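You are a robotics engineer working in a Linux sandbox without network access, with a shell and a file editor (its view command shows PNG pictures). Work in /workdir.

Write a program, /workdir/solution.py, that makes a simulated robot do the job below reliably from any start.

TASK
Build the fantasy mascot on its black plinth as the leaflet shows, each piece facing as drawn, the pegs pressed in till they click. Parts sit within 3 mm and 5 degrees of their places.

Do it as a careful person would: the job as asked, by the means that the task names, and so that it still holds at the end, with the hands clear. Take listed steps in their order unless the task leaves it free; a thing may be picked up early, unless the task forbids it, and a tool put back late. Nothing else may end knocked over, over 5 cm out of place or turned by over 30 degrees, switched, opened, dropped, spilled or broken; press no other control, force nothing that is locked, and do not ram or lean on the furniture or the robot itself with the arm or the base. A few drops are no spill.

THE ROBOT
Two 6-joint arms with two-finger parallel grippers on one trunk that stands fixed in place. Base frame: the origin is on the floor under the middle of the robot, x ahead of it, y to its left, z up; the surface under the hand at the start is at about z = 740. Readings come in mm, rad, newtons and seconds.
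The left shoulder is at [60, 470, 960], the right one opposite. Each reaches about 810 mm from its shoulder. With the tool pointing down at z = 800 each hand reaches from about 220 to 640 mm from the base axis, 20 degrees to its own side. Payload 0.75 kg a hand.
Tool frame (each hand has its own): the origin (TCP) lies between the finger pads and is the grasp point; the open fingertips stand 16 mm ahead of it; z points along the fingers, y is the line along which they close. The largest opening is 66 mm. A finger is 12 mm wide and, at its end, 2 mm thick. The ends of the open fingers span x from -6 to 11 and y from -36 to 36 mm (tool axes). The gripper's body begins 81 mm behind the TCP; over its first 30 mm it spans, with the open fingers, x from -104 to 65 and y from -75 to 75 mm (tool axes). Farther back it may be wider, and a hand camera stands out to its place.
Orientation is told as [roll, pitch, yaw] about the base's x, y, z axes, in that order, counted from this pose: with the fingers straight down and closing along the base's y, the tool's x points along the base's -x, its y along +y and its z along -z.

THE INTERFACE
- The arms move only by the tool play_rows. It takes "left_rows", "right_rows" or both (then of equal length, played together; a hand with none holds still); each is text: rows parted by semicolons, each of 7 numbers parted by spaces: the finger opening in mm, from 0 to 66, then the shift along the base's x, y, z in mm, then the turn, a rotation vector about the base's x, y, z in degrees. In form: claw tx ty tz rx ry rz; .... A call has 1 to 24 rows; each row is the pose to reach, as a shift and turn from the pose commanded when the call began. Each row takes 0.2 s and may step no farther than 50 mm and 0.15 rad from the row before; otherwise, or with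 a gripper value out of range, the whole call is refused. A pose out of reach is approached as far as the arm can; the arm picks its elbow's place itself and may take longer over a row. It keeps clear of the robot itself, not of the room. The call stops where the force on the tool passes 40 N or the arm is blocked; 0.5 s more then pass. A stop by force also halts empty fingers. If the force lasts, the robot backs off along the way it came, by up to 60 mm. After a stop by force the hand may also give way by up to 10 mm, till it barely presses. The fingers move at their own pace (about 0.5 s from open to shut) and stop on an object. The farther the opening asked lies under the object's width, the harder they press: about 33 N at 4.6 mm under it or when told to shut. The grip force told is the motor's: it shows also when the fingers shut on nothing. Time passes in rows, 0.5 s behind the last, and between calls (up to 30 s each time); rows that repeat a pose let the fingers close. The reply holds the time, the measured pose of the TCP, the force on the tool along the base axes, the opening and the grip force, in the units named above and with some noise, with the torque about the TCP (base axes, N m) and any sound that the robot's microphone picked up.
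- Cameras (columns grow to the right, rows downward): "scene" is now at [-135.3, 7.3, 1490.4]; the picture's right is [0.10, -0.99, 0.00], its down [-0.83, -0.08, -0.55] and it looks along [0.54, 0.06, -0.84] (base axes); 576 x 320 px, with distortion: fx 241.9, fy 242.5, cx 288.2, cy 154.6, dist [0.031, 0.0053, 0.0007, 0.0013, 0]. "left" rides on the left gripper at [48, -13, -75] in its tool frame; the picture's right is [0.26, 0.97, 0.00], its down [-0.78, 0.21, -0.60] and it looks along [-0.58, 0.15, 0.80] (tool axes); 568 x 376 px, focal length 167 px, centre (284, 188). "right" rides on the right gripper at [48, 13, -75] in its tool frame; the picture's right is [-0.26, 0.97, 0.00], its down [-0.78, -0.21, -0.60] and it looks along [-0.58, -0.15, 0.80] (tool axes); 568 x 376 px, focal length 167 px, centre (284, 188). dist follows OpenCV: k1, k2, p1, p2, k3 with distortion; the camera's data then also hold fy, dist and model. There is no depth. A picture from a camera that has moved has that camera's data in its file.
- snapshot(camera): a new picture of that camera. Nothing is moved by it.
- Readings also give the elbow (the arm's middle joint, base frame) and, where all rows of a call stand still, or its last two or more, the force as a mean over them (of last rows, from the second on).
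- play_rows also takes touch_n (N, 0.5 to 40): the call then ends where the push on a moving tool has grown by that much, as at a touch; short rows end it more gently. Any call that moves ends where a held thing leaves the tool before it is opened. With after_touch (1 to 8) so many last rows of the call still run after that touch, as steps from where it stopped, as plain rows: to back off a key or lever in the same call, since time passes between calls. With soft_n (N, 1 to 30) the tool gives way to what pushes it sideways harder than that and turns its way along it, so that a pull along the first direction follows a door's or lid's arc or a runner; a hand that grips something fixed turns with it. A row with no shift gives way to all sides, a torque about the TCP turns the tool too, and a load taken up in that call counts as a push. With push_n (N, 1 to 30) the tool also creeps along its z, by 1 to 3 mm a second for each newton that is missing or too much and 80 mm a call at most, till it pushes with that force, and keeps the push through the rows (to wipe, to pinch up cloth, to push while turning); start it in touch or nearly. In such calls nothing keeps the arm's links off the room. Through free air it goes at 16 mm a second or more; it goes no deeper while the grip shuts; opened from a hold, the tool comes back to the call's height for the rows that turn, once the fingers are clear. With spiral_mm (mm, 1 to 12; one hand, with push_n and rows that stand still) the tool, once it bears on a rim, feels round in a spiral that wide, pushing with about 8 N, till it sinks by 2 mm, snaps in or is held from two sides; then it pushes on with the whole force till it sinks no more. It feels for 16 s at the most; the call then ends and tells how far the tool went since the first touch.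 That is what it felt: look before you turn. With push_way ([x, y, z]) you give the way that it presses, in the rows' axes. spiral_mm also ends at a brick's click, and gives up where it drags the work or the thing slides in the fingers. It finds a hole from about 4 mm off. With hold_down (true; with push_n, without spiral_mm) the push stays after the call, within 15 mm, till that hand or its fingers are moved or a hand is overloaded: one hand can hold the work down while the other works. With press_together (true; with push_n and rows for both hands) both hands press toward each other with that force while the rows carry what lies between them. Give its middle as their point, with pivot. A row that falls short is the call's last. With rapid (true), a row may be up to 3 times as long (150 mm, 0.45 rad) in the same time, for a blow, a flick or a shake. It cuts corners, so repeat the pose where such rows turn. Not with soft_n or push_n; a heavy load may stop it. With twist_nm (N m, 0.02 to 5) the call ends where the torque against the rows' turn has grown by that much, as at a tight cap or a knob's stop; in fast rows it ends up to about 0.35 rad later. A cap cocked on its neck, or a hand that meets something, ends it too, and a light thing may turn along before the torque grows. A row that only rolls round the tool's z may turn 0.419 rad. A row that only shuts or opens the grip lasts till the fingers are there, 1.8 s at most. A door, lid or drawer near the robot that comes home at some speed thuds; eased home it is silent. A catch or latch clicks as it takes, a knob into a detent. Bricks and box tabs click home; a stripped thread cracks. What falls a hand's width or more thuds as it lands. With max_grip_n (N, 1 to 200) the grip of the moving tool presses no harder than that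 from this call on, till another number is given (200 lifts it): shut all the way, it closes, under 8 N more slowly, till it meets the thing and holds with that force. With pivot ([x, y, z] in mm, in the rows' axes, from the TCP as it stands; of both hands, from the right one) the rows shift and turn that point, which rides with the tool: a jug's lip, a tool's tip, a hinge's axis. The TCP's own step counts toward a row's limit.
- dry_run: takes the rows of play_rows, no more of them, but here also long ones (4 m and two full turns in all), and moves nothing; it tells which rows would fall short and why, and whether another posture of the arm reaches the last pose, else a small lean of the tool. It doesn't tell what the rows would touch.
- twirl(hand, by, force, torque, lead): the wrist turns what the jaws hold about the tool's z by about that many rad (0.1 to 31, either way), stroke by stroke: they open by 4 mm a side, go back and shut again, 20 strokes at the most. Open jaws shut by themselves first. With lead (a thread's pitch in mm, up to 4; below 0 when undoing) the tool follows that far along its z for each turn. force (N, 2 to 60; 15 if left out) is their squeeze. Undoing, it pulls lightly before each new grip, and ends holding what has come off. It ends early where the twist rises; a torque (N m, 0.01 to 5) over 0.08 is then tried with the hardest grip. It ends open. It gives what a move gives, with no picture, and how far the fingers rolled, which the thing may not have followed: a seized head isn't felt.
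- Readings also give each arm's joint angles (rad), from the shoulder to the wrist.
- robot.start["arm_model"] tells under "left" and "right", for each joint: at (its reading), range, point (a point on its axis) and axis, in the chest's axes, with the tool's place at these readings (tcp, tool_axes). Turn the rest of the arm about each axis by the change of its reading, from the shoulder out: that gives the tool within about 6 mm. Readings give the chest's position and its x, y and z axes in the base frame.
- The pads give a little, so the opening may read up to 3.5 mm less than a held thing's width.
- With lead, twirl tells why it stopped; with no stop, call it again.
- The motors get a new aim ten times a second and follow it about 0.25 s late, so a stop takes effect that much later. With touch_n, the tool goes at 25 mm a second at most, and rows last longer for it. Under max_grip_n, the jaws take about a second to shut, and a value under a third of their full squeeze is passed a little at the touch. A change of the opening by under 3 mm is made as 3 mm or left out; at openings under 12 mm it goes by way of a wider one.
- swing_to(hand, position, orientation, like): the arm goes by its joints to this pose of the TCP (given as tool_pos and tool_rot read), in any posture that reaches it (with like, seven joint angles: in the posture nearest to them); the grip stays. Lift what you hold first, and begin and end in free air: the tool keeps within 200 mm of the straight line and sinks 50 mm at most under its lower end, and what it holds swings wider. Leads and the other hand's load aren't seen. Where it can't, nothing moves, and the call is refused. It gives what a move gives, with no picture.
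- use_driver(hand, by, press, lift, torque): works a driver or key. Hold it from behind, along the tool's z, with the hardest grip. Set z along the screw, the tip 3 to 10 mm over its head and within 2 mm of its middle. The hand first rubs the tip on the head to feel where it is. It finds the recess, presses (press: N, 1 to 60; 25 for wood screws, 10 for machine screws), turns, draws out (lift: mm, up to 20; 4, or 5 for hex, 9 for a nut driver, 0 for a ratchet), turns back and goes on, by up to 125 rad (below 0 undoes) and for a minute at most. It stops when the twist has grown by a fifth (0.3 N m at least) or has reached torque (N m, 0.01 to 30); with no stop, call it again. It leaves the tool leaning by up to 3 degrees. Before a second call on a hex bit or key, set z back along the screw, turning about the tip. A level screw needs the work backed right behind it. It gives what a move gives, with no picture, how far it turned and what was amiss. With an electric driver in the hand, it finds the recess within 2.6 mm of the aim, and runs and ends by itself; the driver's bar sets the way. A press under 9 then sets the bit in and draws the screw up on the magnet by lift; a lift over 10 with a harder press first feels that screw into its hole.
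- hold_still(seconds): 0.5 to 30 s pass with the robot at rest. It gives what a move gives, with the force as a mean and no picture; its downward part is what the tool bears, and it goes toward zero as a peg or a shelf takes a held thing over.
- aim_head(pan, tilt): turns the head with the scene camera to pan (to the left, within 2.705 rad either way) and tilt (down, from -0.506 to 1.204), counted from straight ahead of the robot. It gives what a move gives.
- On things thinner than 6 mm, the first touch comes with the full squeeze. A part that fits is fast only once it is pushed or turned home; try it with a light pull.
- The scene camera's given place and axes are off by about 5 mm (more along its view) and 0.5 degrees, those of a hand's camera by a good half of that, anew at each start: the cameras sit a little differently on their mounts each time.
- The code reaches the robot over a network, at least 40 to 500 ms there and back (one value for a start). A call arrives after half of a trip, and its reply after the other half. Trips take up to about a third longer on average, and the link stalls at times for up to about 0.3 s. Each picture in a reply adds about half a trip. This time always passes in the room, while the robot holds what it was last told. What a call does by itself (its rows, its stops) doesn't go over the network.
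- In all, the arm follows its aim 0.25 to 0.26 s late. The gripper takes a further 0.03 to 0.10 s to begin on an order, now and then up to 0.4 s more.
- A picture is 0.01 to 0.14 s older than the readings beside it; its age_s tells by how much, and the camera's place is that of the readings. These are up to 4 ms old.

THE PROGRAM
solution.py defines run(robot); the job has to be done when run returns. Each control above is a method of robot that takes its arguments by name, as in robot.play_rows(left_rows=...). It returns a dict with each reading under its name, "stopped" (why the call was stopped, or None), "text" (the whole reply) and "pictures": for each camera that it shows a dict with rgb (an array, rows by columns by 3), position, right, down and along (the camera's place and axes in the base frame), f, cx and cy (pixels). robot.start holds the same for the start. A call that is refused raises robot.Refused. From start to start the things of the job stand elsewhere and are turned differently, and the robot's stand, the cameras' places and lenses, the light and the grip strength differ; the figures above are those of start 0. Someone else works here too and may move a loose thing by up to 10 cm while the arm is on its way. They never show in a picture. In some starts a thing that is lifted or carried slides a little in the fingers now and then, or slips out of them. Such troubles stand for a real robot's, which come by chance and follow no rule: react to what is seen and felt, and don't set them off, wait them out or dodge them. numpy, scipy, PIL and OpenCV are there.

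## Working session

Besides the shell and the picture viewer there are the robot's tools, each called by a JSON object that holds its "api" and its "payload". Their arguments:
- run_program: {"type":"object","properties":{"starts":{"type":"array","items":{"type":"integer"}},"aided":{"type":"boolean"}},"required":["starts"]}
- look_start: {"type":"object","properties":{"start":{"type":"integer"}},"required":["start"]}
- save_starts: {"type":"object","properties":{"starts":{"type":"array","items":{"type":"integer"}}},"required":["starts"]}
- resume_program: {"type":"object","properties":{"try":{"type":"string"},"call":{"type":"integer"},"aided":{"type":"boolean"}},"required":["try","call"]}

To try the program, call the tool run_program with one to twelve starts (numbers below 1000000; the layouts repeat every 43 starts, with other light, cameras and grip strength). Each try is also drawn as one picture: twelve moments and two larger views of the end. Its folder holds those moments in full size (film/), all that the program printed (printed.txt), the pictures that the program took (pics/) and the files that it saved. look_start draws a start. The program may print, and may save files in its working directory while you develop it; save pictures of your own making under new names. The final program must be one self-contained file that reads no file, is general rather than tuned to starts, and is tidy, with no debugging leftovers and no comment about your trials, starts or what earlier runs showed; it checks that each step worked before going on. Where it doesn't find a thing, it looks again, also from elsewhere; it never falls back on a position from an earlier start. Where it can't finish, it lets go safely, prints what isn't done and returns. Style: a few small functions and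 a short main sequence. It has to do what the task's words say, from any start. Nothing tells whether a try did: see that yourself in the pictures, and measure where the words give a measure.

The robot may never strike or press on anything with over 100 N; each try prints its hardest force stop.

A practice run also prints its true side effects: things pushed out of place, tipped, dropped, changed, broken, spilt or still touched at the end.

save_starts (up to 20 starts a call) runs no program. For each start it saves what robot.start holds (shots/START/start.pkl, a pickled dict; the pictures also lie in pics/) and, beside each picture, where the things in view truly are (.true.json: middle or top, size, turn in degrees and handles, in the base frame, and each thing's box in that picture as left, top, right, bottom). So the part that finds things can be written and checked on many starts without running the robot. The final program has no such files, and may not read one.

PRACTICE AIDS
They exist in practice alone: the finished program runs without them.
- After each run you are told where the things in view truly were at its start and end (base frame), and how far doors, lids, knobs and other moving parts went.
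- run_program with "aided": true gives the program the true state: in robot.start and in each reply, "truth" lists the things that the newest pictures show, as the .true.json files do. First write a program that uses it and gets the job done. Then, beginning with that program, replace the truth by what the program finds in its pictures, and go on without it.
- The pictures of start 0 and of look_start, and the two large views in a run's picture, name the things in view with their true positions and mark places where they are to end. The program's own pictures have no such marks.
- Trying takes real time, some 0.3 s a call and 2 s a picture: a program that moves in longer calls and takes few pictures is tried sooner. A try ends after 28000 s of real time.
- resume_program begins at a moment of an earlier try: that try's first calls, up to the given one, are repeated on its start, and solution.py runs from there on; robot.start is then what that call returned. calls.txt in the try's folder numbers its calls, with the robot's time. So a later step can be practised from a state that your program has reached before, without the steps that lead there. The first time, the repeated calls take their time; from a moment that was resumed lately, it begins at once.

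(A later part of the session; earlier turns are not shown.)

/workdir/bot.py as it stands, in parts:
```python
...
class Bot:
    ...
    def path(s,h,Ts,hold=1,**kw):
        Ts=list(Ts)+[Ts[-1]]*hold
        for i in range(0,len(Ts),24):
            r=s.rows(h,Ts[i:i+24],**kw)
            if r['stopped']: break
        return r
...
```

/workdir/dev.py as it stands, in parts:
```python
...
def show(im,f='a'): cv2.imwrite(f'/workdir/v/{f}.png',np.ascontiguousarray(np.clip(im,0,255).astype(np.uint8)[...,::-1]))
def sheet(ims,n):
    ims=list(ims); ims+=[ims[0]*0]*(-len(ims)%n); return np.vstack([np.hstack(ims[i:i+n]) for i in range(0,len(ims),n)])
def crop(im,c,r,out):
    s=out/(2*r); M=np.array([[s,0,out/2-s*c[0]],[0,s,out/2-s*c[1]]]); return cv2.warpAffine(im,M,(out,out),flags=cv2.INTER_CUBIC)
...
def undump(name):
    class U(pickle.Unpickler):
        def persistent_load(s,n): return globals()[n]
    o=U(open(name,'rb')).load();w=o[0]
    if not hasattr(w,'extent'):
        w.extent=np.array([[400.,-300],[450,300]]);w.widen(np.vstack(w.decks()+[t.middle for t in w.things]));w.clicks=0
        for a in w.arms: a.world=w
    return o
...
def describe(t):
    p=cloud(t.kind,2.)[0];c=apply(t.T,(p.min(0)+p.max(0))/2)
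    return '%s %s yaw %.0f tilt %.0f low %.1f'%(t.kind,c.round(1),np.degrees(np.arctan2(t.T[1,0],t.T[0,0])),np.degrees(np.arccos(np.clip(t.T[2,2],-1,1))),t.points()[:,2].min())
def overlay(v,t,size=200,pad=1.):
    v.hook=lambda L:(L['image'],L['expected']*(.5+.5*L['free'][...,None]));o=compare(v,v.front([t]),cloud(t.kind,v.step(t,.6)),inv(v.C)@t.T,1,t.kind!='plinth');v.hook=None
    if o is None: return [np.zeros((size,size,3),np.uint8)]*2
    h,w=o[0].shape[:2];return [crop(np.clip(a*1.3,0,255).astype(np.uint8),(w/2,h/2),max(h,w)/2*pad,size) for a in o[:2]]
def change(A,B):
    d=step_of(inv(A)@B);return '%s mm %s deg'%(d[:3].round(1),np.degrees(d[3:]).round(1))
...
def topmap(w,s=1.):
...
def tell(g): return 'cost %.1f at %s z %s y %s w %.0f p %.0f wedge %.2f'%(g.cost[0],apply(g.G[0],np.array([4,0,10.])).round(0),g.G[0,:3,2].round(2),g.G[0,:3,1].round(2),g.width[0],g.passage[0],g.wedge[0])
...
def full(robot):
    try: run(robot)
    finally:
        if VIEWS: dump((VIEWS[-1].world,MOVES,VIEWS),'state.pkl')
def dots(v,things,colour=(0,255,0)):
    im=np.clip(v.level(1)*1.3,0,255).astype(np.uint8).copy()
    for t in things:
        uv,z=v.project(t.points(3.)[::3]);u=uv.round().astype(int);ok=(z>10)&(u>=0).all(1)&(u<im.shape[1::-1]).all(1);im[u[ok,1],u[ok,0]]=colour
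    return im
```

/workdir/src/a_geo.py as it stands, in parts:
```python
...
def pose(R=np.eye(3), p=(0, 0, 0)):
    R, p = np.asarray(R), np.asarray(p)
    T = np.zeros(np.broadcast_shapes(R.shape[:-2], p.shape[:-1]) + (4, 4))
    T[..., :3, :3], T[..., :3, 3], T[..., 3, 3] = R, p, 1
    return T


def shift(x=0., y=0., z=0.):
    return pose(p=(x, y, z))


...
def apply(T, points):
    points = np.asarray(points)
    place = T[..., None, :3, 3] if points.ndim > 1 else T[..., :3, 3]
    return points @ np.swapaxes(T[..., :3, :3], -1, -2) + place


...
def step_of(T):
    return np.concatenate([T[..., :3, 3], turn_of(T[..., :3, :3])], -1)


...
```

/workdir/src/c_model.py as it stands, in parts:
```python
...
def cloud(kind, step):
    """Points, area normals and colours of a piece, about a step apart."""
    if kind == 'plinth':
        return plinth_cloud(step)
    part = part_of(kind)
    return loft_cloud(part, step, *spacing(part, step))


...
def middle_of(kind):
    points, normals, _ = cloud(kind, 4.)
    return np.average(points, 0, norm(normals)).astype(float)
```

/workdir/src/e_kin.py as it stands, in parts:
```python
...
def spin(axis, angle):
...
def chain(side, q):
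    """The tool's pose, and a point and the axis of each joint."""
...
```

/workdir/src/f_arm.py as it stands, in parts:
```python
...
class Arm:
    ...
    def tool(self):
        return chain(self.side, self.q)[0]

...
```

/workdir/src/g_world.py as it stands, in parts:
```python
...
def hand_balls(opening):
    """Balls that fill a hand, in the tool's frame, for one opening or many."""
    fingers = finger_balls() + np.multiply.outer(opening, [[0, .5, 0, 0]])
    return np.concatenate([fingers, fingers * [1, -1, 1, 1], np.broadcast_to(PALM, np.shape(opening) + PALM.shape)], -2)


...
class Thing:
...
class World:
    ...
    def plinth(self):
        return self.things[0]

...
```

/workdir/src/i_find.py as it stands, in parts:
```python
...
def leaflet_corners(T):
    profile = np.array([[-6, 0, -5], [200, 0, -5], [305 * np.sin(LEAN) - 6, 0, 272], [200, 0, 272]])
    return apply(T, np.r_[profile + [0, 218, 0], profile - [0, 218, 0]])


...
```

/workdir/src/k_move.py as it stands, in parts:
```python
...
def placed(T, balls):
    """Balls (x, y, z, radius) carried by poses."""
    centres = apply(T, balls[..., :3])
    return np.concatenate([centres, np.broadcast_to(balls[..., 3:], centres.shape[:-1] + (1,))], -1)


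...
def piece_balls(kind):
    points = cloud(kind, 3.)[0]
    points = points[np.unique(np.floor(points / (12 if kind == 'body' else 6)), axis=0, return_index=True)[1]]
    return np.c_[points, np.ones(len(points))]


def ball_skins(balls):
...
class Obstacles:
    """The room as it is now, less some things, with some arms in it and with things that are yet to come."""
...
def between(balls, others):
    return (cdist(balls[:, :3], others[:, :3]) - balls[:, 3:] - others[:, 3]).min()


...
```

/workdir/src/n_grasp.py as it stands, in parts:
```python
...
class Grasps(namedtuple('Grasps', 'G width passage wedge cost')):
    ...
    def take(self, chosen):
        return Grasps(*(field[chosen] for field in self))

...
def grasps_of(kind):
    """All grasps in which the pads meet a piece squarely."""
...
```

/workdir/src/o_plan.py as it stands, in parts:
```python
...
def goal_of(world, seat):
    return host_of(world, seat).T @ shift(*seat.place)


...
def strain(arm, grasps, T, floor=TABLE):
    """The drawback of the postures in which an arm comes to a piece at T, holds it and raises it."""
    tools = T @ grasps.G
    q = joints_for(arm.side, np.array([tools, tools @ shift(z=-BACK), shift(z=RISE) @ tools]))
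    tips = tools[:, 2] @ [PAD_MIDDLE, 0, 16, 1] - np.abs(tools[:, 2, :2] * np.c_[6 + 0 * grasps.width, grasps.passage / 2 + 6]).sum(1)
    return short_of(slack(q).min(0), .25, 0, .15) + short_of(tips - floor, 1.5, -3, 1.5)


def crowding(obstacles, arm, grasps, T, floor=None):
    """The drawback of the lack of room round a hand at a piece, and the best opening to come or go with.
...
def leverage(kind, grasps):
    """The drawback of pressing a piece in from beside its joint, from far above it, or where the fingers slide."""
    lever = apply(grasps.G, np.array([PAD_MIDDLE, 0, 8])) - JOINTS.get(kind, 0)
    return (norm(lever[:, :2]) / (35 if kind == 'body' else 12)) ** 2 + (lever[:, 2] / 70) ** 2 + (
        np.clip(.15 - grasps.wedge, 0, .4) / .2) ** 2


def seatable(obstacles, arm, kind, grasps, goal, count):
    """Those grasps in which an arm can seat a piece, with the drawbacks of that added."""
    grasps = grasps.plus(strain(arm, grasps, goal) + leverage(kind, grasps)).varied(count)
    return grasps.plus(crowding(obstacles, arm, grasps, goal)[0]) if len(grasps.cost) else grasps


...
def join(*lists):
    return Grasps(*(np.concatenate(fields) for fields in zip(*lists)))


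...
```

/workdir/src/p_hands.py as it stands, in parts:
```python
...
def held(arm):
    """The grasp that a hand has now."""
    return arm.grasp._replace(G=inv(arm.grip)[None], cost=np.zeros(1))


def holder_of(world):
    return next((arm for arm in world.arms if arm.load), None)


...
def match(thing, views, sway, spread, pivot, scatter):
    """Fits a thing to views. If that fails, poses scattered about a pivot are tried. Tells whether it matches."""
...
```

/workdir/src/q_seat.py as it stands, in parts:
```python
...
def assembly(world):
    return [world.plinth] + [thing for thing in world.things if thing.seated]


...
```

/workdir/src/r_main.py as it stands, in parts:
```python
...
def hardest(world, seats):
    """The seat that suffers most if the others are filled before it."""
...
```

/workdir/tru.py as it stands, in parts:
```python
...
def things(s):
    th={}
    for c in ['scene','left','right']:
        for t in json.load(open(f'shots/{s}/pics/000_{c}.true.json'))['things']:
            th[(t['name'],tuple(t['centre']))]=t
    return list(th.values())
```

View /workdir/v/a.png

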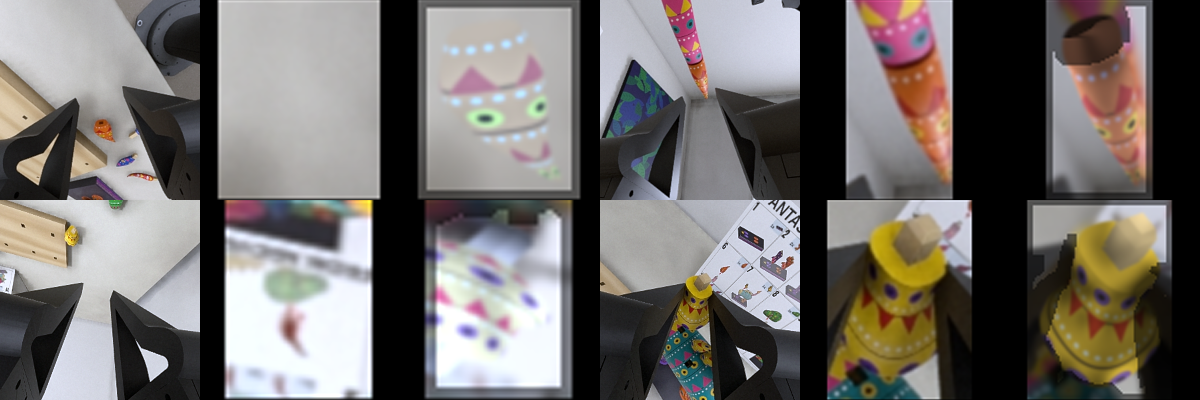

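```bash
cd /workdir; ./lg 039_start32 2274 2330 "." 14 140; cat > t.py <<'E'
from dev import *
import dev
ims=[]
for f in ('039_start32/trouble_188','039_start0/trouble_803','039_start32/trouble_1657','039_start32/trouble_1964','039_start32/trouble_1980'):
    w,M,V=undump('runs/%s.pkl'%f);g=holder_of(w);t=g.load
    a,b=V[-2:];own,oth=(a,b) if a.arm is g else (b,a);t.T=own.tool@g.grip;T0=t.T
    fit([[t]],[own,oth],[(2,.02)],(1,.7,.7),[(1.5,.005),(.2,.001)]);old=t.T;t.T=T0
    r=fit([[t]],[own],[(2,.05)],(2,1.4,1,1,.7),(.3,.001));T1=t.T
    ok=match(t,[oth],(.3,.001),(4,.02),shift(*t.middle),[10,10,10,.02,.02,.02]);r2=fit([[t]],[oth],[(.01,.0001)],(.7,))
    P=lambda A,B:(apply(inv(oth.tool),apply(B,middle_of(t.kind)))-apply(inv(oth.tool),apply(A,middle_of(t.kind)))).round(1)
    print(f[4:],t.kind,'own',r.misfit,P(T0,T1),'taker',ok,r2.misfit,r2.pixels,P(T0,t.T),np.degrees(step_of(inv(T0)@t.T)[3:]).round(1),'old',P(T0,old))
    ims+=[crop(dots(oth,[]),(284,170),150,220)]
show(sheet(ims,5))
E
python3 t.py
```

```text
[2274 562] shut neck 22.1 [23.627]
[2276 562] match neck [0.218] [3005.] [-0.4 0.2 -0. ] mm [-0.4 0.1 1.3] deg
[2276 562] stay 0.8084267419789907
[2287 564] TROUBLE 1134 the neck or its seat is not to be seen ['fill', 'place', 'insert']
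[2308 565] match body [0.153] [13328.] [1.4 0.4 0.2] mm [-0. 0. 0.7] deg
[2308 565] stay 0.808820331037068
[2318 567] TROUBLE 1146 the neck or its seat is not to be seen ['fill', 'place', 'insert']
start32/trouble_188 hind leg own [0.155] [-0.   0.  -0.1] taker True [0.115] [2507.] [-0.1 -0.   1.8] [-0.1  0.  -0.1] old [-0.   0.1  1.1]
start0/trouble_803 neck own [0.138] [ 0.1 -0.6 -0.2] taker True [0.157] [1227.] [-1.2  1.7  0.9] [ 0.2  0.3 -0.3] old [-0.9  1.8  0.2]
start32/trouble_1657 left wing own [0.466] [ 0.1 -0.2 -0.1] taker True [0.367] [1698.] [-1.2  0.6  0.9] [ 1.1 -0.8  0.4] old [-0.6  0.8 -1.5]
start32/trouble_1964 right wing own [0.567] [1.  0.1 0.1] taker False [0.868] [1550.] [1.  0.1 0.1] [-0.2  1.1 -3.1] old [-0.1 -0.4 -0.2]
start32/trouble_1980 right wing own [0.728] [-0.2  0.6  2.2] taker False [0.886] [1099.] [-0.2  0.6  2.2] [-0.5 -3.1 -1.8] old [ 0.7 -0.5  1. ]
```

View /workdir/v/a.png

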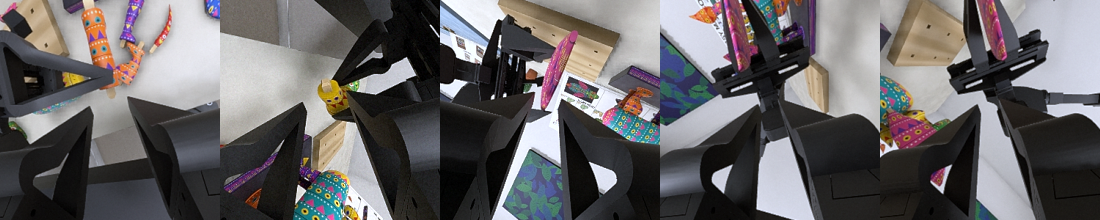

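```bash
cd /workdir; cat > t.py <<'E'
from dev import *
import dev
def draw(sets,R,c,s=3.,size=330):
    im=np.full((size,size,3),235,np.uint8);P=np.vstack([p for p,_ in sets]);C=np.vstack([np.broadcast_to(k,p.shape) for p,k in sets])
    q=(P-c)@R.T;o=np.argsort(-q[:,2]);u=(q[o,:2]*s+size/2).astype(int);ok=(u>=0).all(1)&(u<size-1).all(1)
    for d in ((0,0),(1,0),(0,1),(1,1)): im[u[ok,1]+d[0],u[ok,0]+d[1]]=C[o][ok]
    return im
ims=[]
for f in ('039_start32/trouble_188','039_start0/trouble_803'):
    w,M,V=undump('runs/%s.pkl'%f);g=holder_of(w);t=g.load;k=g.other
    a,b=V[-2:];own=a if a.arm is g else b;T=own.tool@g.grip
    for m in M[-7:]:
        A=chain(k.side,m[1][-1])[0];B=chain(k.side,m[3])[0];print(m[0],m[-1],change(A,B),apply(inv(T),apply(B,np.array([4,0,10.]))).round(1))
    B=chain(k.side,M[-2][3])[0];print('giver moved',change(own.tool,g.tool),g.opening,'claw',k.claw,tell(held(g)))
    print('gap',[between(placed(own.tool,hand_balls(g.opening)),placed(B,hand_balls(o))).round(1) for o in (k.claw,20.,6.)])
    sets=[(apply(T,cloud(t.kind,.7)[0]),cloud(t.kind,.7)[2]),(ball_skins(placed(own.tool,hand_balls(g.opening)[:-len(PALM)])),(0,0,255)),(ball_skins(placed(B,hand_balls(k.claw)[:-len(PALM)])),(0,120,0))]
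    for R in (np.array([[0,1,0],[0,0,-1],[-1,0,0.]]),np.array([[1,0,0],[0,0,-1],[0,1,0.]]),np.array([[0,1,0],[-1,0,0],[0,0,1.]])): ims.append(draw(sets,R@B[:3,:3].T,B[:3,3]))
show(sheet(ims,3))
E
python3 t.py
```

```text
left 254.7 [ 1.6 -0.1  0.4] mm [ 0.   0.2 -0.3] deg [  35.  -131.4   19.4]
right 260.3 [ 0.1 -0.7  0.4] mm [-0.2  0.1 -0.2] deg [32.8  1.4 73.5]
right 262.5 [0.1 1.3 1. ] mm [-0.3  0.2 -0.1] deg [-0.2 -1.4 64.1]
right 263.9 [-0.2  0.   0.7] mm [-0.1 -0.1 -0.2] deg [ 0.1 -0.1 64.5]
right 265.4 [ 0.9 -2.2 -1.3] mm [ 0.2 -0.1 -0.1] deg [-7.3  2.2 61.3]
right 266.8 [ 1.  -2.1 -1.4] mm [ 0.2 -0.1 -0.1] deg [-7.2  2.1 61.2]
right 271.6 [0.1 0.1 0.4] mm [0.1 0.1 0. ] deg [33.1  2.3 71.9]
giver moved [ 0.7  0.6 -0.8] mm [-0.2  0.2 -0.2] deg 37.8 claw 32.18171691894531 cost 0.0 at [-1. -0. 49.] z [ 0.01 -0.96  0.27] y [ 1.   -0.   -0.06] w 40 p 41 wedge 0.03
gap [np.float64(3.7), np.float64(4.1), np.float64(3.3)]
right 1534.4 [ 0.7 -2.6  0.4] mm [ 0.1 -0.2  0.6] deg [-12.3  -1.2  46.4]
right 1535.9 [ 1.  -1.4 -0.5] mm [0.2 0.4 0.1] deg [-11.1  -1.9  47.2]
right 1537.4 [-0.  -1.3 -0.5] mm [0.2 0.2 0.2] deg [-11.1  -2.4  46.3]
right 1538.9 [-1.3 -1.  -0.4] mm [ 0.1 -0.1  0.1] deg [-10.7  -2.9  45.1]
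right 1540.6 [-1.9 -3.1 -3.4] mm [ 0.3 -0.7  0.6] deg [-12.9   2.8  41. ]
right 1542.3 [-1.5 -3.1 -2.7] mm [ 0.1 -0.4  0.4] deg [-12.8   3.6  41. ]
right 1548.4 [0.3 2.8 0. ] mm [-0.1 -0.2 -0.1] deg [-10.7 -31.7  63.2]
giver moved [ 2.2  1.2 -0.3] mm [ 0.   0.2 -0.4] deg 40.3 claw 35.282328605651855 cost 0.0 at [-8. -0. 16.] z [-0.96  0.01 -0.26] y [-0.   -1.   -0.01] w 41 p 42 wedge -0.02
gap [np.float64(4.4), np.float64(8.5), np.float64(12.1)]
```

View /workdir/v/a.png

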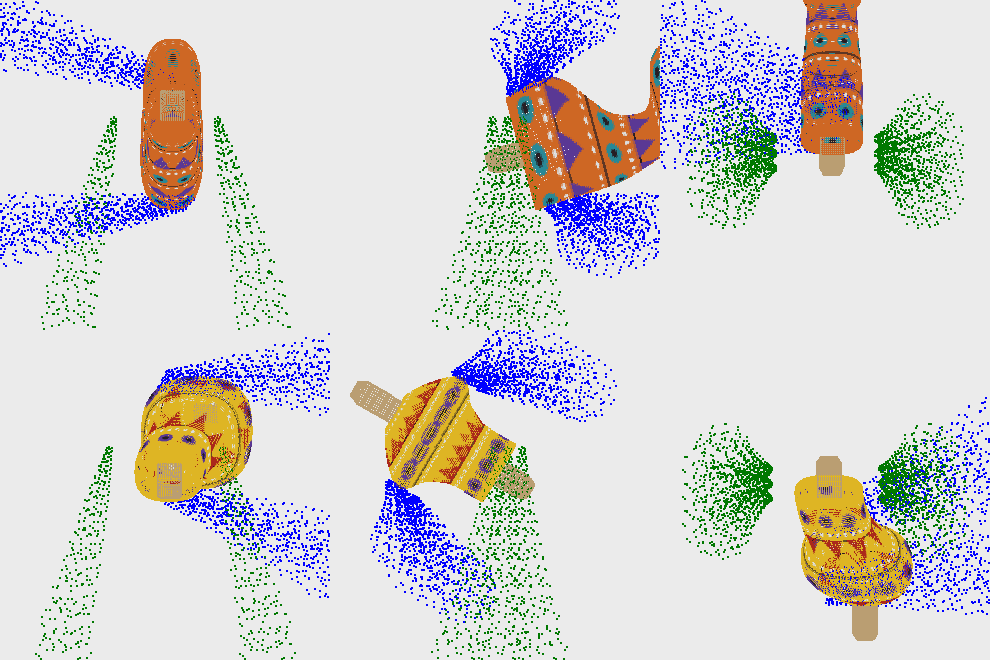

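```bash
cd /workdir; cat > t.py <<'E'
from dev import *
import dev
for f in ('039_start32/trouble_188','039_start0/trouble_803','039_start32/trouble_1657','039_start32/trouble_1964','039_start32/trouble_1980','039_start32/trouble_1995'):
    w,M,V=undump('runs/%s.pkl'%f);g=holder_of(w);t=g.load;k=g.other
    a,b=V[-2:];own=a if a.arm is g else b;T=own.tool@g.grip
    B=chain(k.side,M[-2][3])[0];A=hand_balls(g.opening);C=hand_balls(k.claw)
    P,Q=placed(own.tool,A),placed(B,C);D=cdist(P[:,:3],Q[:,:3])-P[:,3:]-Q[:,3]
    i,j=np.unravel_index(D.argmin(),D.shape);pb=placed(T,piece_balls(t.kind));E=cdist(pb[:,:3],Q[:,:3])-Q[:,3];e=np.unravel_index(E.argmin(),E.shape)[1]
    print(f[4:],t.kind,'gap %.1f'%D.min(),A[i].round(0),C[j].round(0),'palm gap %.1f'%min(D[-len(PALM):].min(),D[:,-len(PALM):].min()),'piece gap %.1f'%E.min(),C[e].round(0),change(chain(k.side,M[-2][1][-1])[0],B)[:17],'giver',change(own.tool,g.tool)[:17],'z.z %.2f'%(own.tool[:3,2]@B[:3,2]))
E
python3 t.py; ./lg 039_start32 3596 3770 "shut|match|at grasp|options|PLAN" 16 170
```

```text
start32/trouble_188 hind leg gap 3.7 [ -4.  28. -16.   6.] [ 11. -27. -24.   6.] palm gap 35.6 piece gap 5.0 [ 9. 19. 10.  2.] [ 1.  -2.1 -1.4]  giver [ 0.7  0.6 -0.8]  z.z -0.09
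start0/trouble_803 neck gap 4.4 [ -5.  31. -24.   6.] [ -5.  28. -24.   6.] palm gap 15.8 piece gap 5.1 [-1. 19. 15.  1.] [-1.5 -3.1 -2.7]  giver [ 2.2  1.2 -0.3]  z.z 0.14
start32/trouble_1657 left wing gap 7.5 [  9. -26.  15.   1.] [ -4.  19. -16.   6.] palm gap 43.8 piece gap 5.9 [ 9. 11. 15.  1.] [-2.  -1.1  0.2]  giver [ 1.1 -1.2 -0.7]  z.z -0.77
start32/trouble_1964 right wing gap 54.2 [-88.  -9. -97.  19.] [-1. 10. 15.  1.] palm gap 54.2 piece gap 6.3 [  9. -10.  15.   1.] [-0.8  0.   0.7]  giver [ 0.1 -0.3  0.1]  z.z -0.64
start32/trouble_1980 right wing gap 54.4 [-88.  -9. -97.  19.] [-1. 10. 15.  1.] palm gap 54.4 piece gap 6.5 [  9. -10.  15.   1.] [-0.9 -0.2 -0.2]  giver [-0.1  0.6  0.1]  z.z -0.63
start32/trouble_1995 right wing gap 55.8 [-88.   9. -97.  19.] [ -1. -10.  15.   1.] palm gap 55.8 piece gap 5.5 [ 9. 10. 15.  1.] [ 0.6 -1.6 -0. ]  giver [-0.1 -0.2  1. ]  z.z -0.63
[3596 761] PLAN right wing (-20, 17, 32.4) right 2 cost 26.5 at [-0. -3. -11.] z [-0. -0.97 0.26] y [-1. 0. 0.] w 6 p 7 wedge 0.00 right wing [509.9 -375.2 754. ] yaw 95 
[3604 762] match right wing [1.128] [11064.] [0.6 -1.3 0.2] mm [-1.1 -2. -0.5] deg
[3604 764] wide match [0.124] [8083. 8083.] [5.2 -4.9 3.6] mm [0.8 -24.8 -15.9] deg
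[3623 766] match right wing [0.154] [11248.] [-0.6 1.2 1.4] mm [0.5 0.2 0.2] deg
[3623 767] PLAN right wing (-20, 17, 32.4) right 2 cost 28.6 at [-0. -3. -11.] z [-0. -0.97 0.26] y [1. -0. -0.] w 6 p 7 wedge 0.00 right wing [517. -379.8 741.5] yaw 77 
[3627 767] match right wing [0.158] [2145.] [-0.4 -1.4 -0.2] mm [-0.6 0.3 0.2] deg
[3633 767] at grasp [1.1 -0.2 -2.8] mm [-0.1 -0.1 0.3] deg [-4.8 -1.4 1.7]
[3634 767] at grasp [0.7 0. -2.7] mm [0.1 -0.1 -0.1] deg [-7.2 -1.4 5.2]
[3637 767] shut right wing 5.8 [6.25]
[3638 767] match right wing [0.298] [757.] [-0.4 -2.1 3.6] mm [-0.8 -0.4 0.6] deg
[3638 768] options [25.847 25.847 26.061 26.061]
[3652 770] match right wing [0.726] [1153.] [3.7 -0.5 2.1] mm [-1.8 -2.3 4.5] deg
[3652 772] wide match [0.623] [882. 1009.] [0.8 -3.6 8.1] mm [1. -4.9 -5.2] deg
[3664 772] at grasp [7.9 6.5 5.1] mm [1.5 5.1 0.4] deg [4.8 5.8 0.1]
[3666 772] at grasp [7.8 6.3 5.4] mm [1.4 5.2 0.4] deg [5.2 3.2 1.6]
[3668 772] shut right wing 8.0 [7.51]
```

```bash
cd /workdir; cat tp.py tru.py; cat src/e_kin.py | head -62; python3 -c "
import tru
print([(t['name'],t['centre'],t['yaw']) for t in tru.things(32) if 'block' in t['name'] or 'leaf' in t['name'] or 'plinth' in t['name']]); print(len(tru.things(32)),sorted({t['name'] for s in range(43) for t in tru.things(s)}))"
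```

```text
# plan statistics on saved worlds
from dev import *
for run in sys.argv[1:]:
    w=undump(f'runs/{run}/survey.pkl')[0];print(run,len(w.things),describe(w.plinth));t0=time.time();out=[]
    for seat in SEATS:
        c=[t for t in w.things if t.kind==seat.kind and not t.seated]
        if not c: out.append(seat.kind+' MISSING');t=Thing(seat.kind,np.eye(4));w.things.append(t)
        else:
            t=c[0];P=plan_picks(w,t,goal_of(w,seat))
            out.append('%s %s'%(seat.kind,'%s%d %.1f'%(P[0][1].name[0],P[0][3],P[0][0]) if P else 'NONE'))
        t.T=goal_of(w,seat);t.seated=True
    print('   ',', '.join(out),'%.0f s'%(time.time()-t0))
import json
def things(s):
    th={}
    for c in ['scene','left','right']:
        for t in json.load(open(f'shots/{s}/pics/000_{c}.true.json'))['things']:
            th[(t['name'],tuple(t['centre']))]=t
    return list(th.values())
# ---------------------------------------------------------------- the arms' kinematics

SIDES = {'left': 1, 'right': -1}
UPPER, FOREARM, HAND = np.array([59.55, 0, 300]), 300., 199.7
LOWEST = np.array([-2.9, -1.6, .42, -2.85, .28, -2.9])
HIGHEST = np.array([2.9, 1.18, 2.75, 2.85, 1.95, 2.9])


def spin(axis, angle):
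    angle = np.asarray(angle, float)
    i, j = (axis + 1) % 3, (axis + 2) % 3
    R = np.zeros(angle.shape + (3, 3))
    R[..., axis, axis] = 1
    R[..., i, i] = R[..., j, j] = np.cos(angle)
    R[..., j, i], R[..., i, j] = np.sin(angle), -np.sin(angle)
    return R


def chain(side, q):
    """The tool's pose, and a point and the axis of each joint."""
    q = np.moveaxis(q, -1, 0)
    waist = spin(2, -side * q[0])
    upper = waist @ spin(1, q[1])
    fore = upper @ spin(1, q[2])
    rolled = fore @ spin(2, -side * q[3])
    R = rolled @ spin(1, q[4]) @ spin(2, -side * q[5])
    shoulder = np.broadcast_to([60., 470. * side, 960.], R.shape[:-1])
    elbow = shoulder + upper @ UPPER
    wrist = elbow + FOREARM * fore[..., 2]
    axes = -side * waist[..., 2], waist[..., 1], waist[..., 1], -side * fore[..., 2], rolled[..., 1], -side * R[..., 2]
    return pose(R, wrist + HAND * R[..., 2]), np.stack([shoulder, shoulder, elbow] + [wrist] * 3, -2), np.stack(axes, -2)


def jacobian(side, q, point):
    """Shift of a point that rides with the tool, and the tool's turn, for each joint."""
    _, points, axes = chain(side, q)
    return np.vstack([np.cross(axes, point - points).T, axes.T])


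def joints_for(side, T):
    """Joint angles for tool poses, elbow up and wrist bent forward; NaN where out of reach."""
    x, y, z = np.moveaxis(T[..., :3, 3] - HAND * T[..., :3, 2] - [60, 470 * side, 960], -1, 0)
    upper, kink = norm(UPPER), np.arctan2(UPPER[0], UPPER[2])
    cosine = (x * x + y * y + z * z - upper ** 2 - FOREARM ** 2) / (2 * upper * FOREARM)
    bend = np.arccos(np.where(np.abs(cosine) < 1, cosine, np.nan))
    waist = np.arctan2(y, x)
    lean = np.arctan2(np.hypot(x, y), z) - np.arctan2(FOREARM * np.sin(bend), upper + FOREARM * np.cos(bend)) - kink
    M = np.swapaxes(spin(2, waist) @ spin(1, lean + bend + kink), -1, -2) @ T[..., :3, :3]
    return np.stack([-side * waist, lean, bend + kink, -side * np.arctan2(M[..., 1, 2], M[..., 0, 2]),
                     np.arccos(np.clip(M[..., 2, 2], -1, 1)), -side * np.arctan2(M[..., 2, 1], -M[..., 2, 0])], -1)


def slack(q):
    """How far joint angles lie inside their working range."""
    return np.nan_to_num(np.minimum(q - LOWEST, HIGHEST - q).min(-1), nan=-1)


def lens(side):
    """A hand camera's pose in the tool's frame."""
    return pose(spin(2, -side * .259) @ spin(1, -.640) @ spin(2, np.pi / 2), [48.5, -13 * side, -74.7])
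[('mascot plinth', [520.0, 25.0, 751.0], -106.0)]
16 ['back spine', 'big hind leg', 'curved tail', 'front leg', 'left ear', 'left horn', 'left wing', 'mascot body', 'mascot head', 'mascot plinth', 'right wing', 'ruffed neck', 'tail flame']
```

```bash
cd /workdir; cat > tseat.py <<'E'
from dev import *
import tru
def world_for(s):
    w=undump('runs/039_start32/ck_survey_172.pkl' if os.path.exists('runs/039_start32/ck_survey_172.pkl') else glob.glob('runs/039_start32/ck_survey*')[0])[0]
    p=[t for t in tru.things(s) if 'plinth' in t['name']][0]
    w.things=w.things[:1];w.plinth.T=pose(spin(2,np.radians(p['yaw'])),[*p['centre'][:2],762]);w.racks=[r+[0,0,-100] for r in w.racks]
    w.leaflet=shift(x=400)@w.leaflet;w.clutter=np.zeros((0,3));return w,p
if __name__=='__main__':
  for s in map(int,sys.argv[1:]):
    w,p=world_for(s);out=[];t0=time.time()
    for _,step in groupby(SEATS,lambda seat:seat.kind.split()[-1]):
        seats=list(step)
        while seats:
            seat=hardest(w,seats);seats.remove(seat);o=Obstacles(w)
            c=[seatable(o,a,seat.kind,grasps_of(seat.kind),goal_of(w,seat),250).cost.min(initial=99) for a in w.arms]
            out.append('%s %.0f'%(''.join(x[0] for x in seat.kind.split()) if ' ' in seat.kind else seat.kind[:2],min(c)) if min(c)>2.5 else '.')
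            t=Thing(seat.kind,goal_of(w,seat));t.seated=True;w.things.append(t)
    print(s,p['centre'][:2],p['yaw'],' '.join(out),flush=True)
E
(timeout 560 python3 tseat.py $(seq 0 2 42) > o1.txt &  timeout 560 python3 tseat.py $(seq 1 2 41) > o2.txt; wait); sort -n o1.txt o2.txt | sed -E 's/\.0//g; s/( \.)+/ ./g'
```

```text
0 [465, -20] -90 . bo 3 . lw 3 rw 6
1 [465, 30] -90 . bo 3 . lw 3 rw 10
2 [412, -34] -90 . lw 3 rw 5
3 [415, 80] -90 . lw 4 rw 7
4 [415, -70] -90 . lw 4 rw 5
5 [487, -5] 45 . bo 3 . lw 8 rw 3
6 [465, -70] -90 . lw 4 rw 6
7 [515, 37] 31 . bo 3 . lw 8 rw 4
8 [375, -85] -90 . lw 4 rw 4
9 [380, -14] 8 . lw 4 rw 4
10 [415, -120] -90 . lw 4 rw 4
11 [450, 31] -90 . lw 3 rw 6
12 [515, -20] -90 . bo 3 . lw 4 rw 10
13 [426, -21] -90 . bo 3 . lw 3 rw 5
14 [451, -47] 11 . lw 4 rw 4
15 [465, 30] -90 . bo 3 . lw 3 rw 10
16 [465, 30] -90 . bo 3 . lw 3 rw 10
17 [454, 61] -86 . rw 8 lw 4
18 [522, 33] -87 . bo 3 . rw 10 lw 3
19 [452, 11] -3 . bo 3 . lw 4 rw 4
20 [415, -20] -90 . bo 3 . lw 3 rw 5
21 [465, -70] -90 . lw 4 rw 6
22 [415, -70] -90 . lw 4 rw 5
23 [493, 31] 165 . bo 3 . lw 4 rw 4
25 [580, 71] -127 . bo 6 . sp 3 . rw 8 lw 4
```

```bash
cd /workdir; for r in runs/03[4-9]_* runs/040_*; do [ -f $r/say.txt ] && echo -n "${r:5}: " && grep -E "PRESSED|SEAT" $r/say.txt | python3 -c "
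import sys,re
last=None;o=[]
for l in sys.stdin:
    m=re.search(r'PRESSED ([\d.]+) of (\d+) \[(.*?)\] \[(.*?)\] (\S+) (\d)',l)
    if m: last=m;continue
    k=re.search(r'SEAT (.*?) clicks',l)
    if k and last: o.append('%s %s%d/%s(%.0f)'%(k[1].replace('left ','l').replace('right ','r').replace(' leg',''),'' if last[6]=='1' else 'NO',float(last[1]),last[2],float(last[4].split()[2])));last=None
print(', '.join(o))"; done
```

```text
034_start19: 
035_start0: 
035_start19: 
036_start0: hind 12/32(8), front NO16/16(12), front 20/28(17), hind 20/30(13), front NO12/17(6), front 20/23(15), body NO20/19(14), body NO42/42(39), body NO38/42(-4)
036_start19: front NO16/16(13), front 22/29(15), hind NO20/20(18), hind 24/34(17), front NO20/20(14), front 20/34(16), body NO20/19(17), body NO38/42(-3)
038_start0: 
039_start0: hind 12/32(9), front NO16/16(12), front 18/28(13), hind 24/30(18), front NO16/16(13), front 20/34(14), body NO14/14(6), spine 12/23(12), spine 16/25(12), spine 12/23(6), spine 18/23(11), spine NO24/23(18), spine 20/24(18), tail 14/19(13), flame 20/24(15), neck 22/31(17), head NO16/15(12), head 24/30(21), rhorn 9/18(4), lhorn NO20/24(19), lhorn 24/30(21), lear 18/28(14), rear 18/22(17), lwing 18/21(15)
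039_start32: hind 14/22(10), front 14/18(10), hind 12/22(8), front 12/18(9), body NO20/20(15), spine NO18/18(16), spine 20/29(17), spine 14/20(12), spine 18/28(17), spine 14/25(11), spine NO18/18(16), spine 18/26(15), tail 14/21(11), flame NO12/20(9), flame 20/29(16), neck NO20/34(16), neck 24/34(22), head NO16/15(8), head 24/30(20), rhorn NO16/19(13), rhorn NO16/29(13), rhorn NO16/27(13), rhorn NO14/29(11), rhorn NO18/31(15), lhorn 22/30(18), lear 22/28(18), rear 16/22(10), lwing NO20/21(11)
040_start0: hind 12/32(8), front NO16/16(12), front 18/28(14), hind 24/30(18), front NO18/18(15), front 22/34(18)
040_start19: front NO16/16(13), front 22/34(16), hind 24/30(18), front NO16/16(13), front 22/33(17)
```

```bash
cd /workdir; ls runs/039_start32/ck1[6-9]*; cat > t.py <<'E'
from dev import *
w=undump(sorted(glob.glob('runs/039_start32/ck1[78]_*'))[-1])[0];print([t.kind for t in assembly(w)][-3:],describe(w.plinth),leaflet_corners(w.leaflet)[[0,1,4,5]].round(0).tolist())
for t in w.things:
    if 'wing' in t.kind: t.T=shift(z=-300)@t.T;t.seated=False
for seat,oth in ((SEATS[-1],SEATS[-2]),(SEATS[-2],SEATS[-1])):
  for coming in ([],[Thing(oth.kind,goal_of(w,oth))]):
    o=Obstacles(w,coming=coming);G=goal_of(w,seat)
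    for a in w.arms:
        g=seatable(o,a,seat.kind,grasps_of(seat.kind),G,250)
        if len(g.cost):
            b=g.take([g.cost.argmin()]);print(seat.kind,len(coming),a.name,len(g.cost),tell(b),'strain %.1f lev %.1f crowd %.1f'%(strain(a,b,G)[0],leverage(seat.kind,b)[0],crowding(o,a,b,G)[0][0]))
print(len(grasps_of('left wing').cost))
show(topmap(w,.8))
E
python3 t.py
```

```text
runs/039_start32/ck16_1522.pkl
runs/039_start32/ck17_1579.pkl
runs/039_start32/ck18_1631.pkl
runs/039_start32/ck18_1912.pkl
runs/039_start32/ck18_2112.pkl
['spine', 'spine', 'flame'] plinth [534.1  55.8 759.5] yaw -101 tilt 0 low 759.1 [[658.0, 186.0, 737.0], [864.0, 188.0, 737.0], [661.0, -250.0, 737.0], [867.0, -248.0, 737.0]]
right wing 0 right 1 cost 20.6 at [34. 31. 84.] z [-0.93 -0.14 -0.35] y [ 0.   -0.93  0.36] w 6 p 6 wedge 0.05 strain 0.4 lev 17.3 crowd 0.0
right wing 1 right 1 cost 20.6 at [34. 31. 84.] z [-0.93 -0.14 -0.35] y [ 0.   -0.93  0.36] w 6 p 6 wedge 0.05 strain 0.4 lev 17.3 crowd 0.0
left wing 0 left 71 cost 3.6 at [  7. -12.  37.] z [-0.07  0.36 -0.93] y [ 0.   -0.93 -0.36] w 8 p 8 wedge 0.02 strain 0.0 lev 2.1 crowd 0.0
left wing 0 right 45 cost 4.6 at [ 10. -11.  51.] z [-0.31  0.89 -0.33] y [-0.9  -0.16  0.4 ] w 52 p 55 wedge -0.01 strain 0.0 lev 3.2 crowd 0.1
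left wing 1 left 71 cost 3.6 at [  7. -12.  37.] z [-0.07  0.36 -0.93] y [ 0.   -0.93 -0.36] w 8 p 8 wedge 0.02 strain 0.0 lev 2.1 crowd 0.0
left wing 1 right 45 cost 4.6 at [ 10. -11.  51.] z [-0.31  0.89 -0.33] y [-0.9  -0.16  0.4 ] w 52 p 55 wedge -0.01 strain 0.0 lev 3.2 crowd 0.1
2596
```

View /workdir/v/a.png

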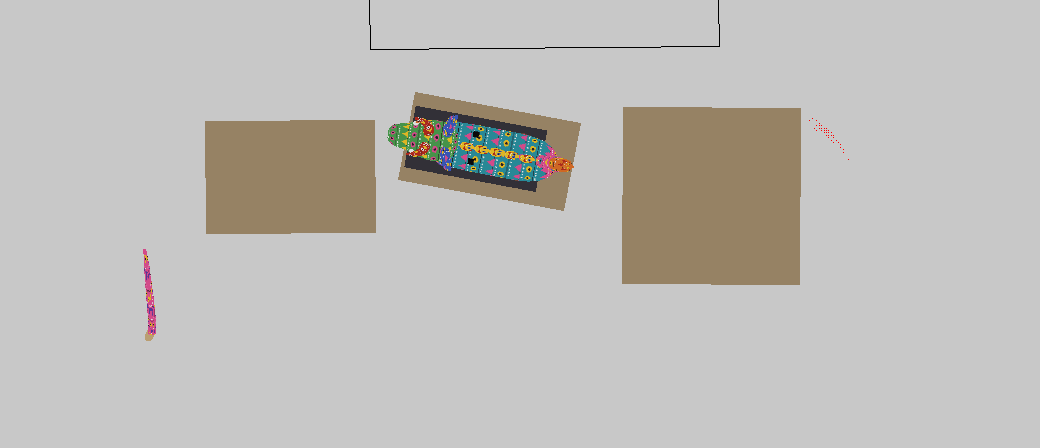

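```bash
cd /workdir; ./lg 039_start32 3373 3473 "match|at grasp|shut|ANEW" 14 150; cat > t.py <<'E'
from dev import *
import dev
def draw(sets,R,c,s=2.,size=260):
    im=np.full((size,size,3),235,np.uint8);P=np.vstack([p for p,_ in sets]);C=np.vstack([np.broadcast_to(k,p.shape) for p,k in sets])
    q=(P-c)@R.T;o=np.argsort(-q[:,2]);u=(q[o,:2]*s+size/2).astype(int);ok=(u>=0).all(1)&(u<size-1).all(1)
    for d in ((0,0),(1,0),(0,1),(1,1)): im[u[ok,1]+d[0],u[ok,0]+d[1]]=C[o][ok]
    return im
ims=[]
for f in ('039_start32/trouble_1765','039_start32/trouble_1790'):
    w,M,V=undump('runs/%s.pkl'%f);t=[x for x in w.things if x.kind=='left wing'][0];k=V[-1].arm;T=t.T
    B=chain(k.side,M[-2][3])[0]
    sets=[(apply(T,cloud(t.kind,.7)[0]),cloud(t.kind,.7)[2]),(ball_skins(placed(B,hand_balls(k.claw)[:-len(PALM)])),(0,120,0))]
    for R in (np.array([[0,1,0],[0,0,-1],[-1,0,0.]]),np.array([[1,0,0],[0,0,-1],[0,1,0.]])): ims.append(draw(sets,R@B[:3,:3].T,B[:3,3]))
    ims+=overlay(V[-1],t,260)
show(sheet(ims,4))
E
python3 t.py
```

```text
[3400 731] match left wing [0.11] [9420.] [-1.5 -1.1 -0.5] mm [-1.5 0.4 4.6] deg
[3411 731] at grasp [-14.3 -13.1 -15.4] mm [-0.2 4.1 2.1] deg [-1.5 2. -0.3]
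[3413 731] at grasp [-12.2 -13.9 -15.6] mm [0. 4.2 2. ] deg [-1.7 4. -0.6]
[3416 731] shut left wing 0.0 [48.153]
[3436 733] match body [0.115] [7321.] [-1.5 0.1 0.9] mm [-0. -0. 0.] deg
[3445 738] ANEW left cost 7.9 at [4. -6. 43.] z [-0.24 0.87 0.43] y [-0.91 -0.36 0.2 ] w 49 p 52 wedge 0.04
[3454 739] match left wing [0.128] [6423.] [-0.3 -1.2 -0.2] mm [0.3 -0. 0.5] deg
[3464 739] at grasp [-11.4 -10.7 -18.3] mm [-0.2 3.6 2. ] deg [4.2 -7.3 -3.4]
[3466 739] at grasp [-8.7 -10.9 -19.3] mm [-0. 4. 2.3] deg [-1.9 5.7 0.1]
[3469 739] shut left wing 0.0 [49.446]
```

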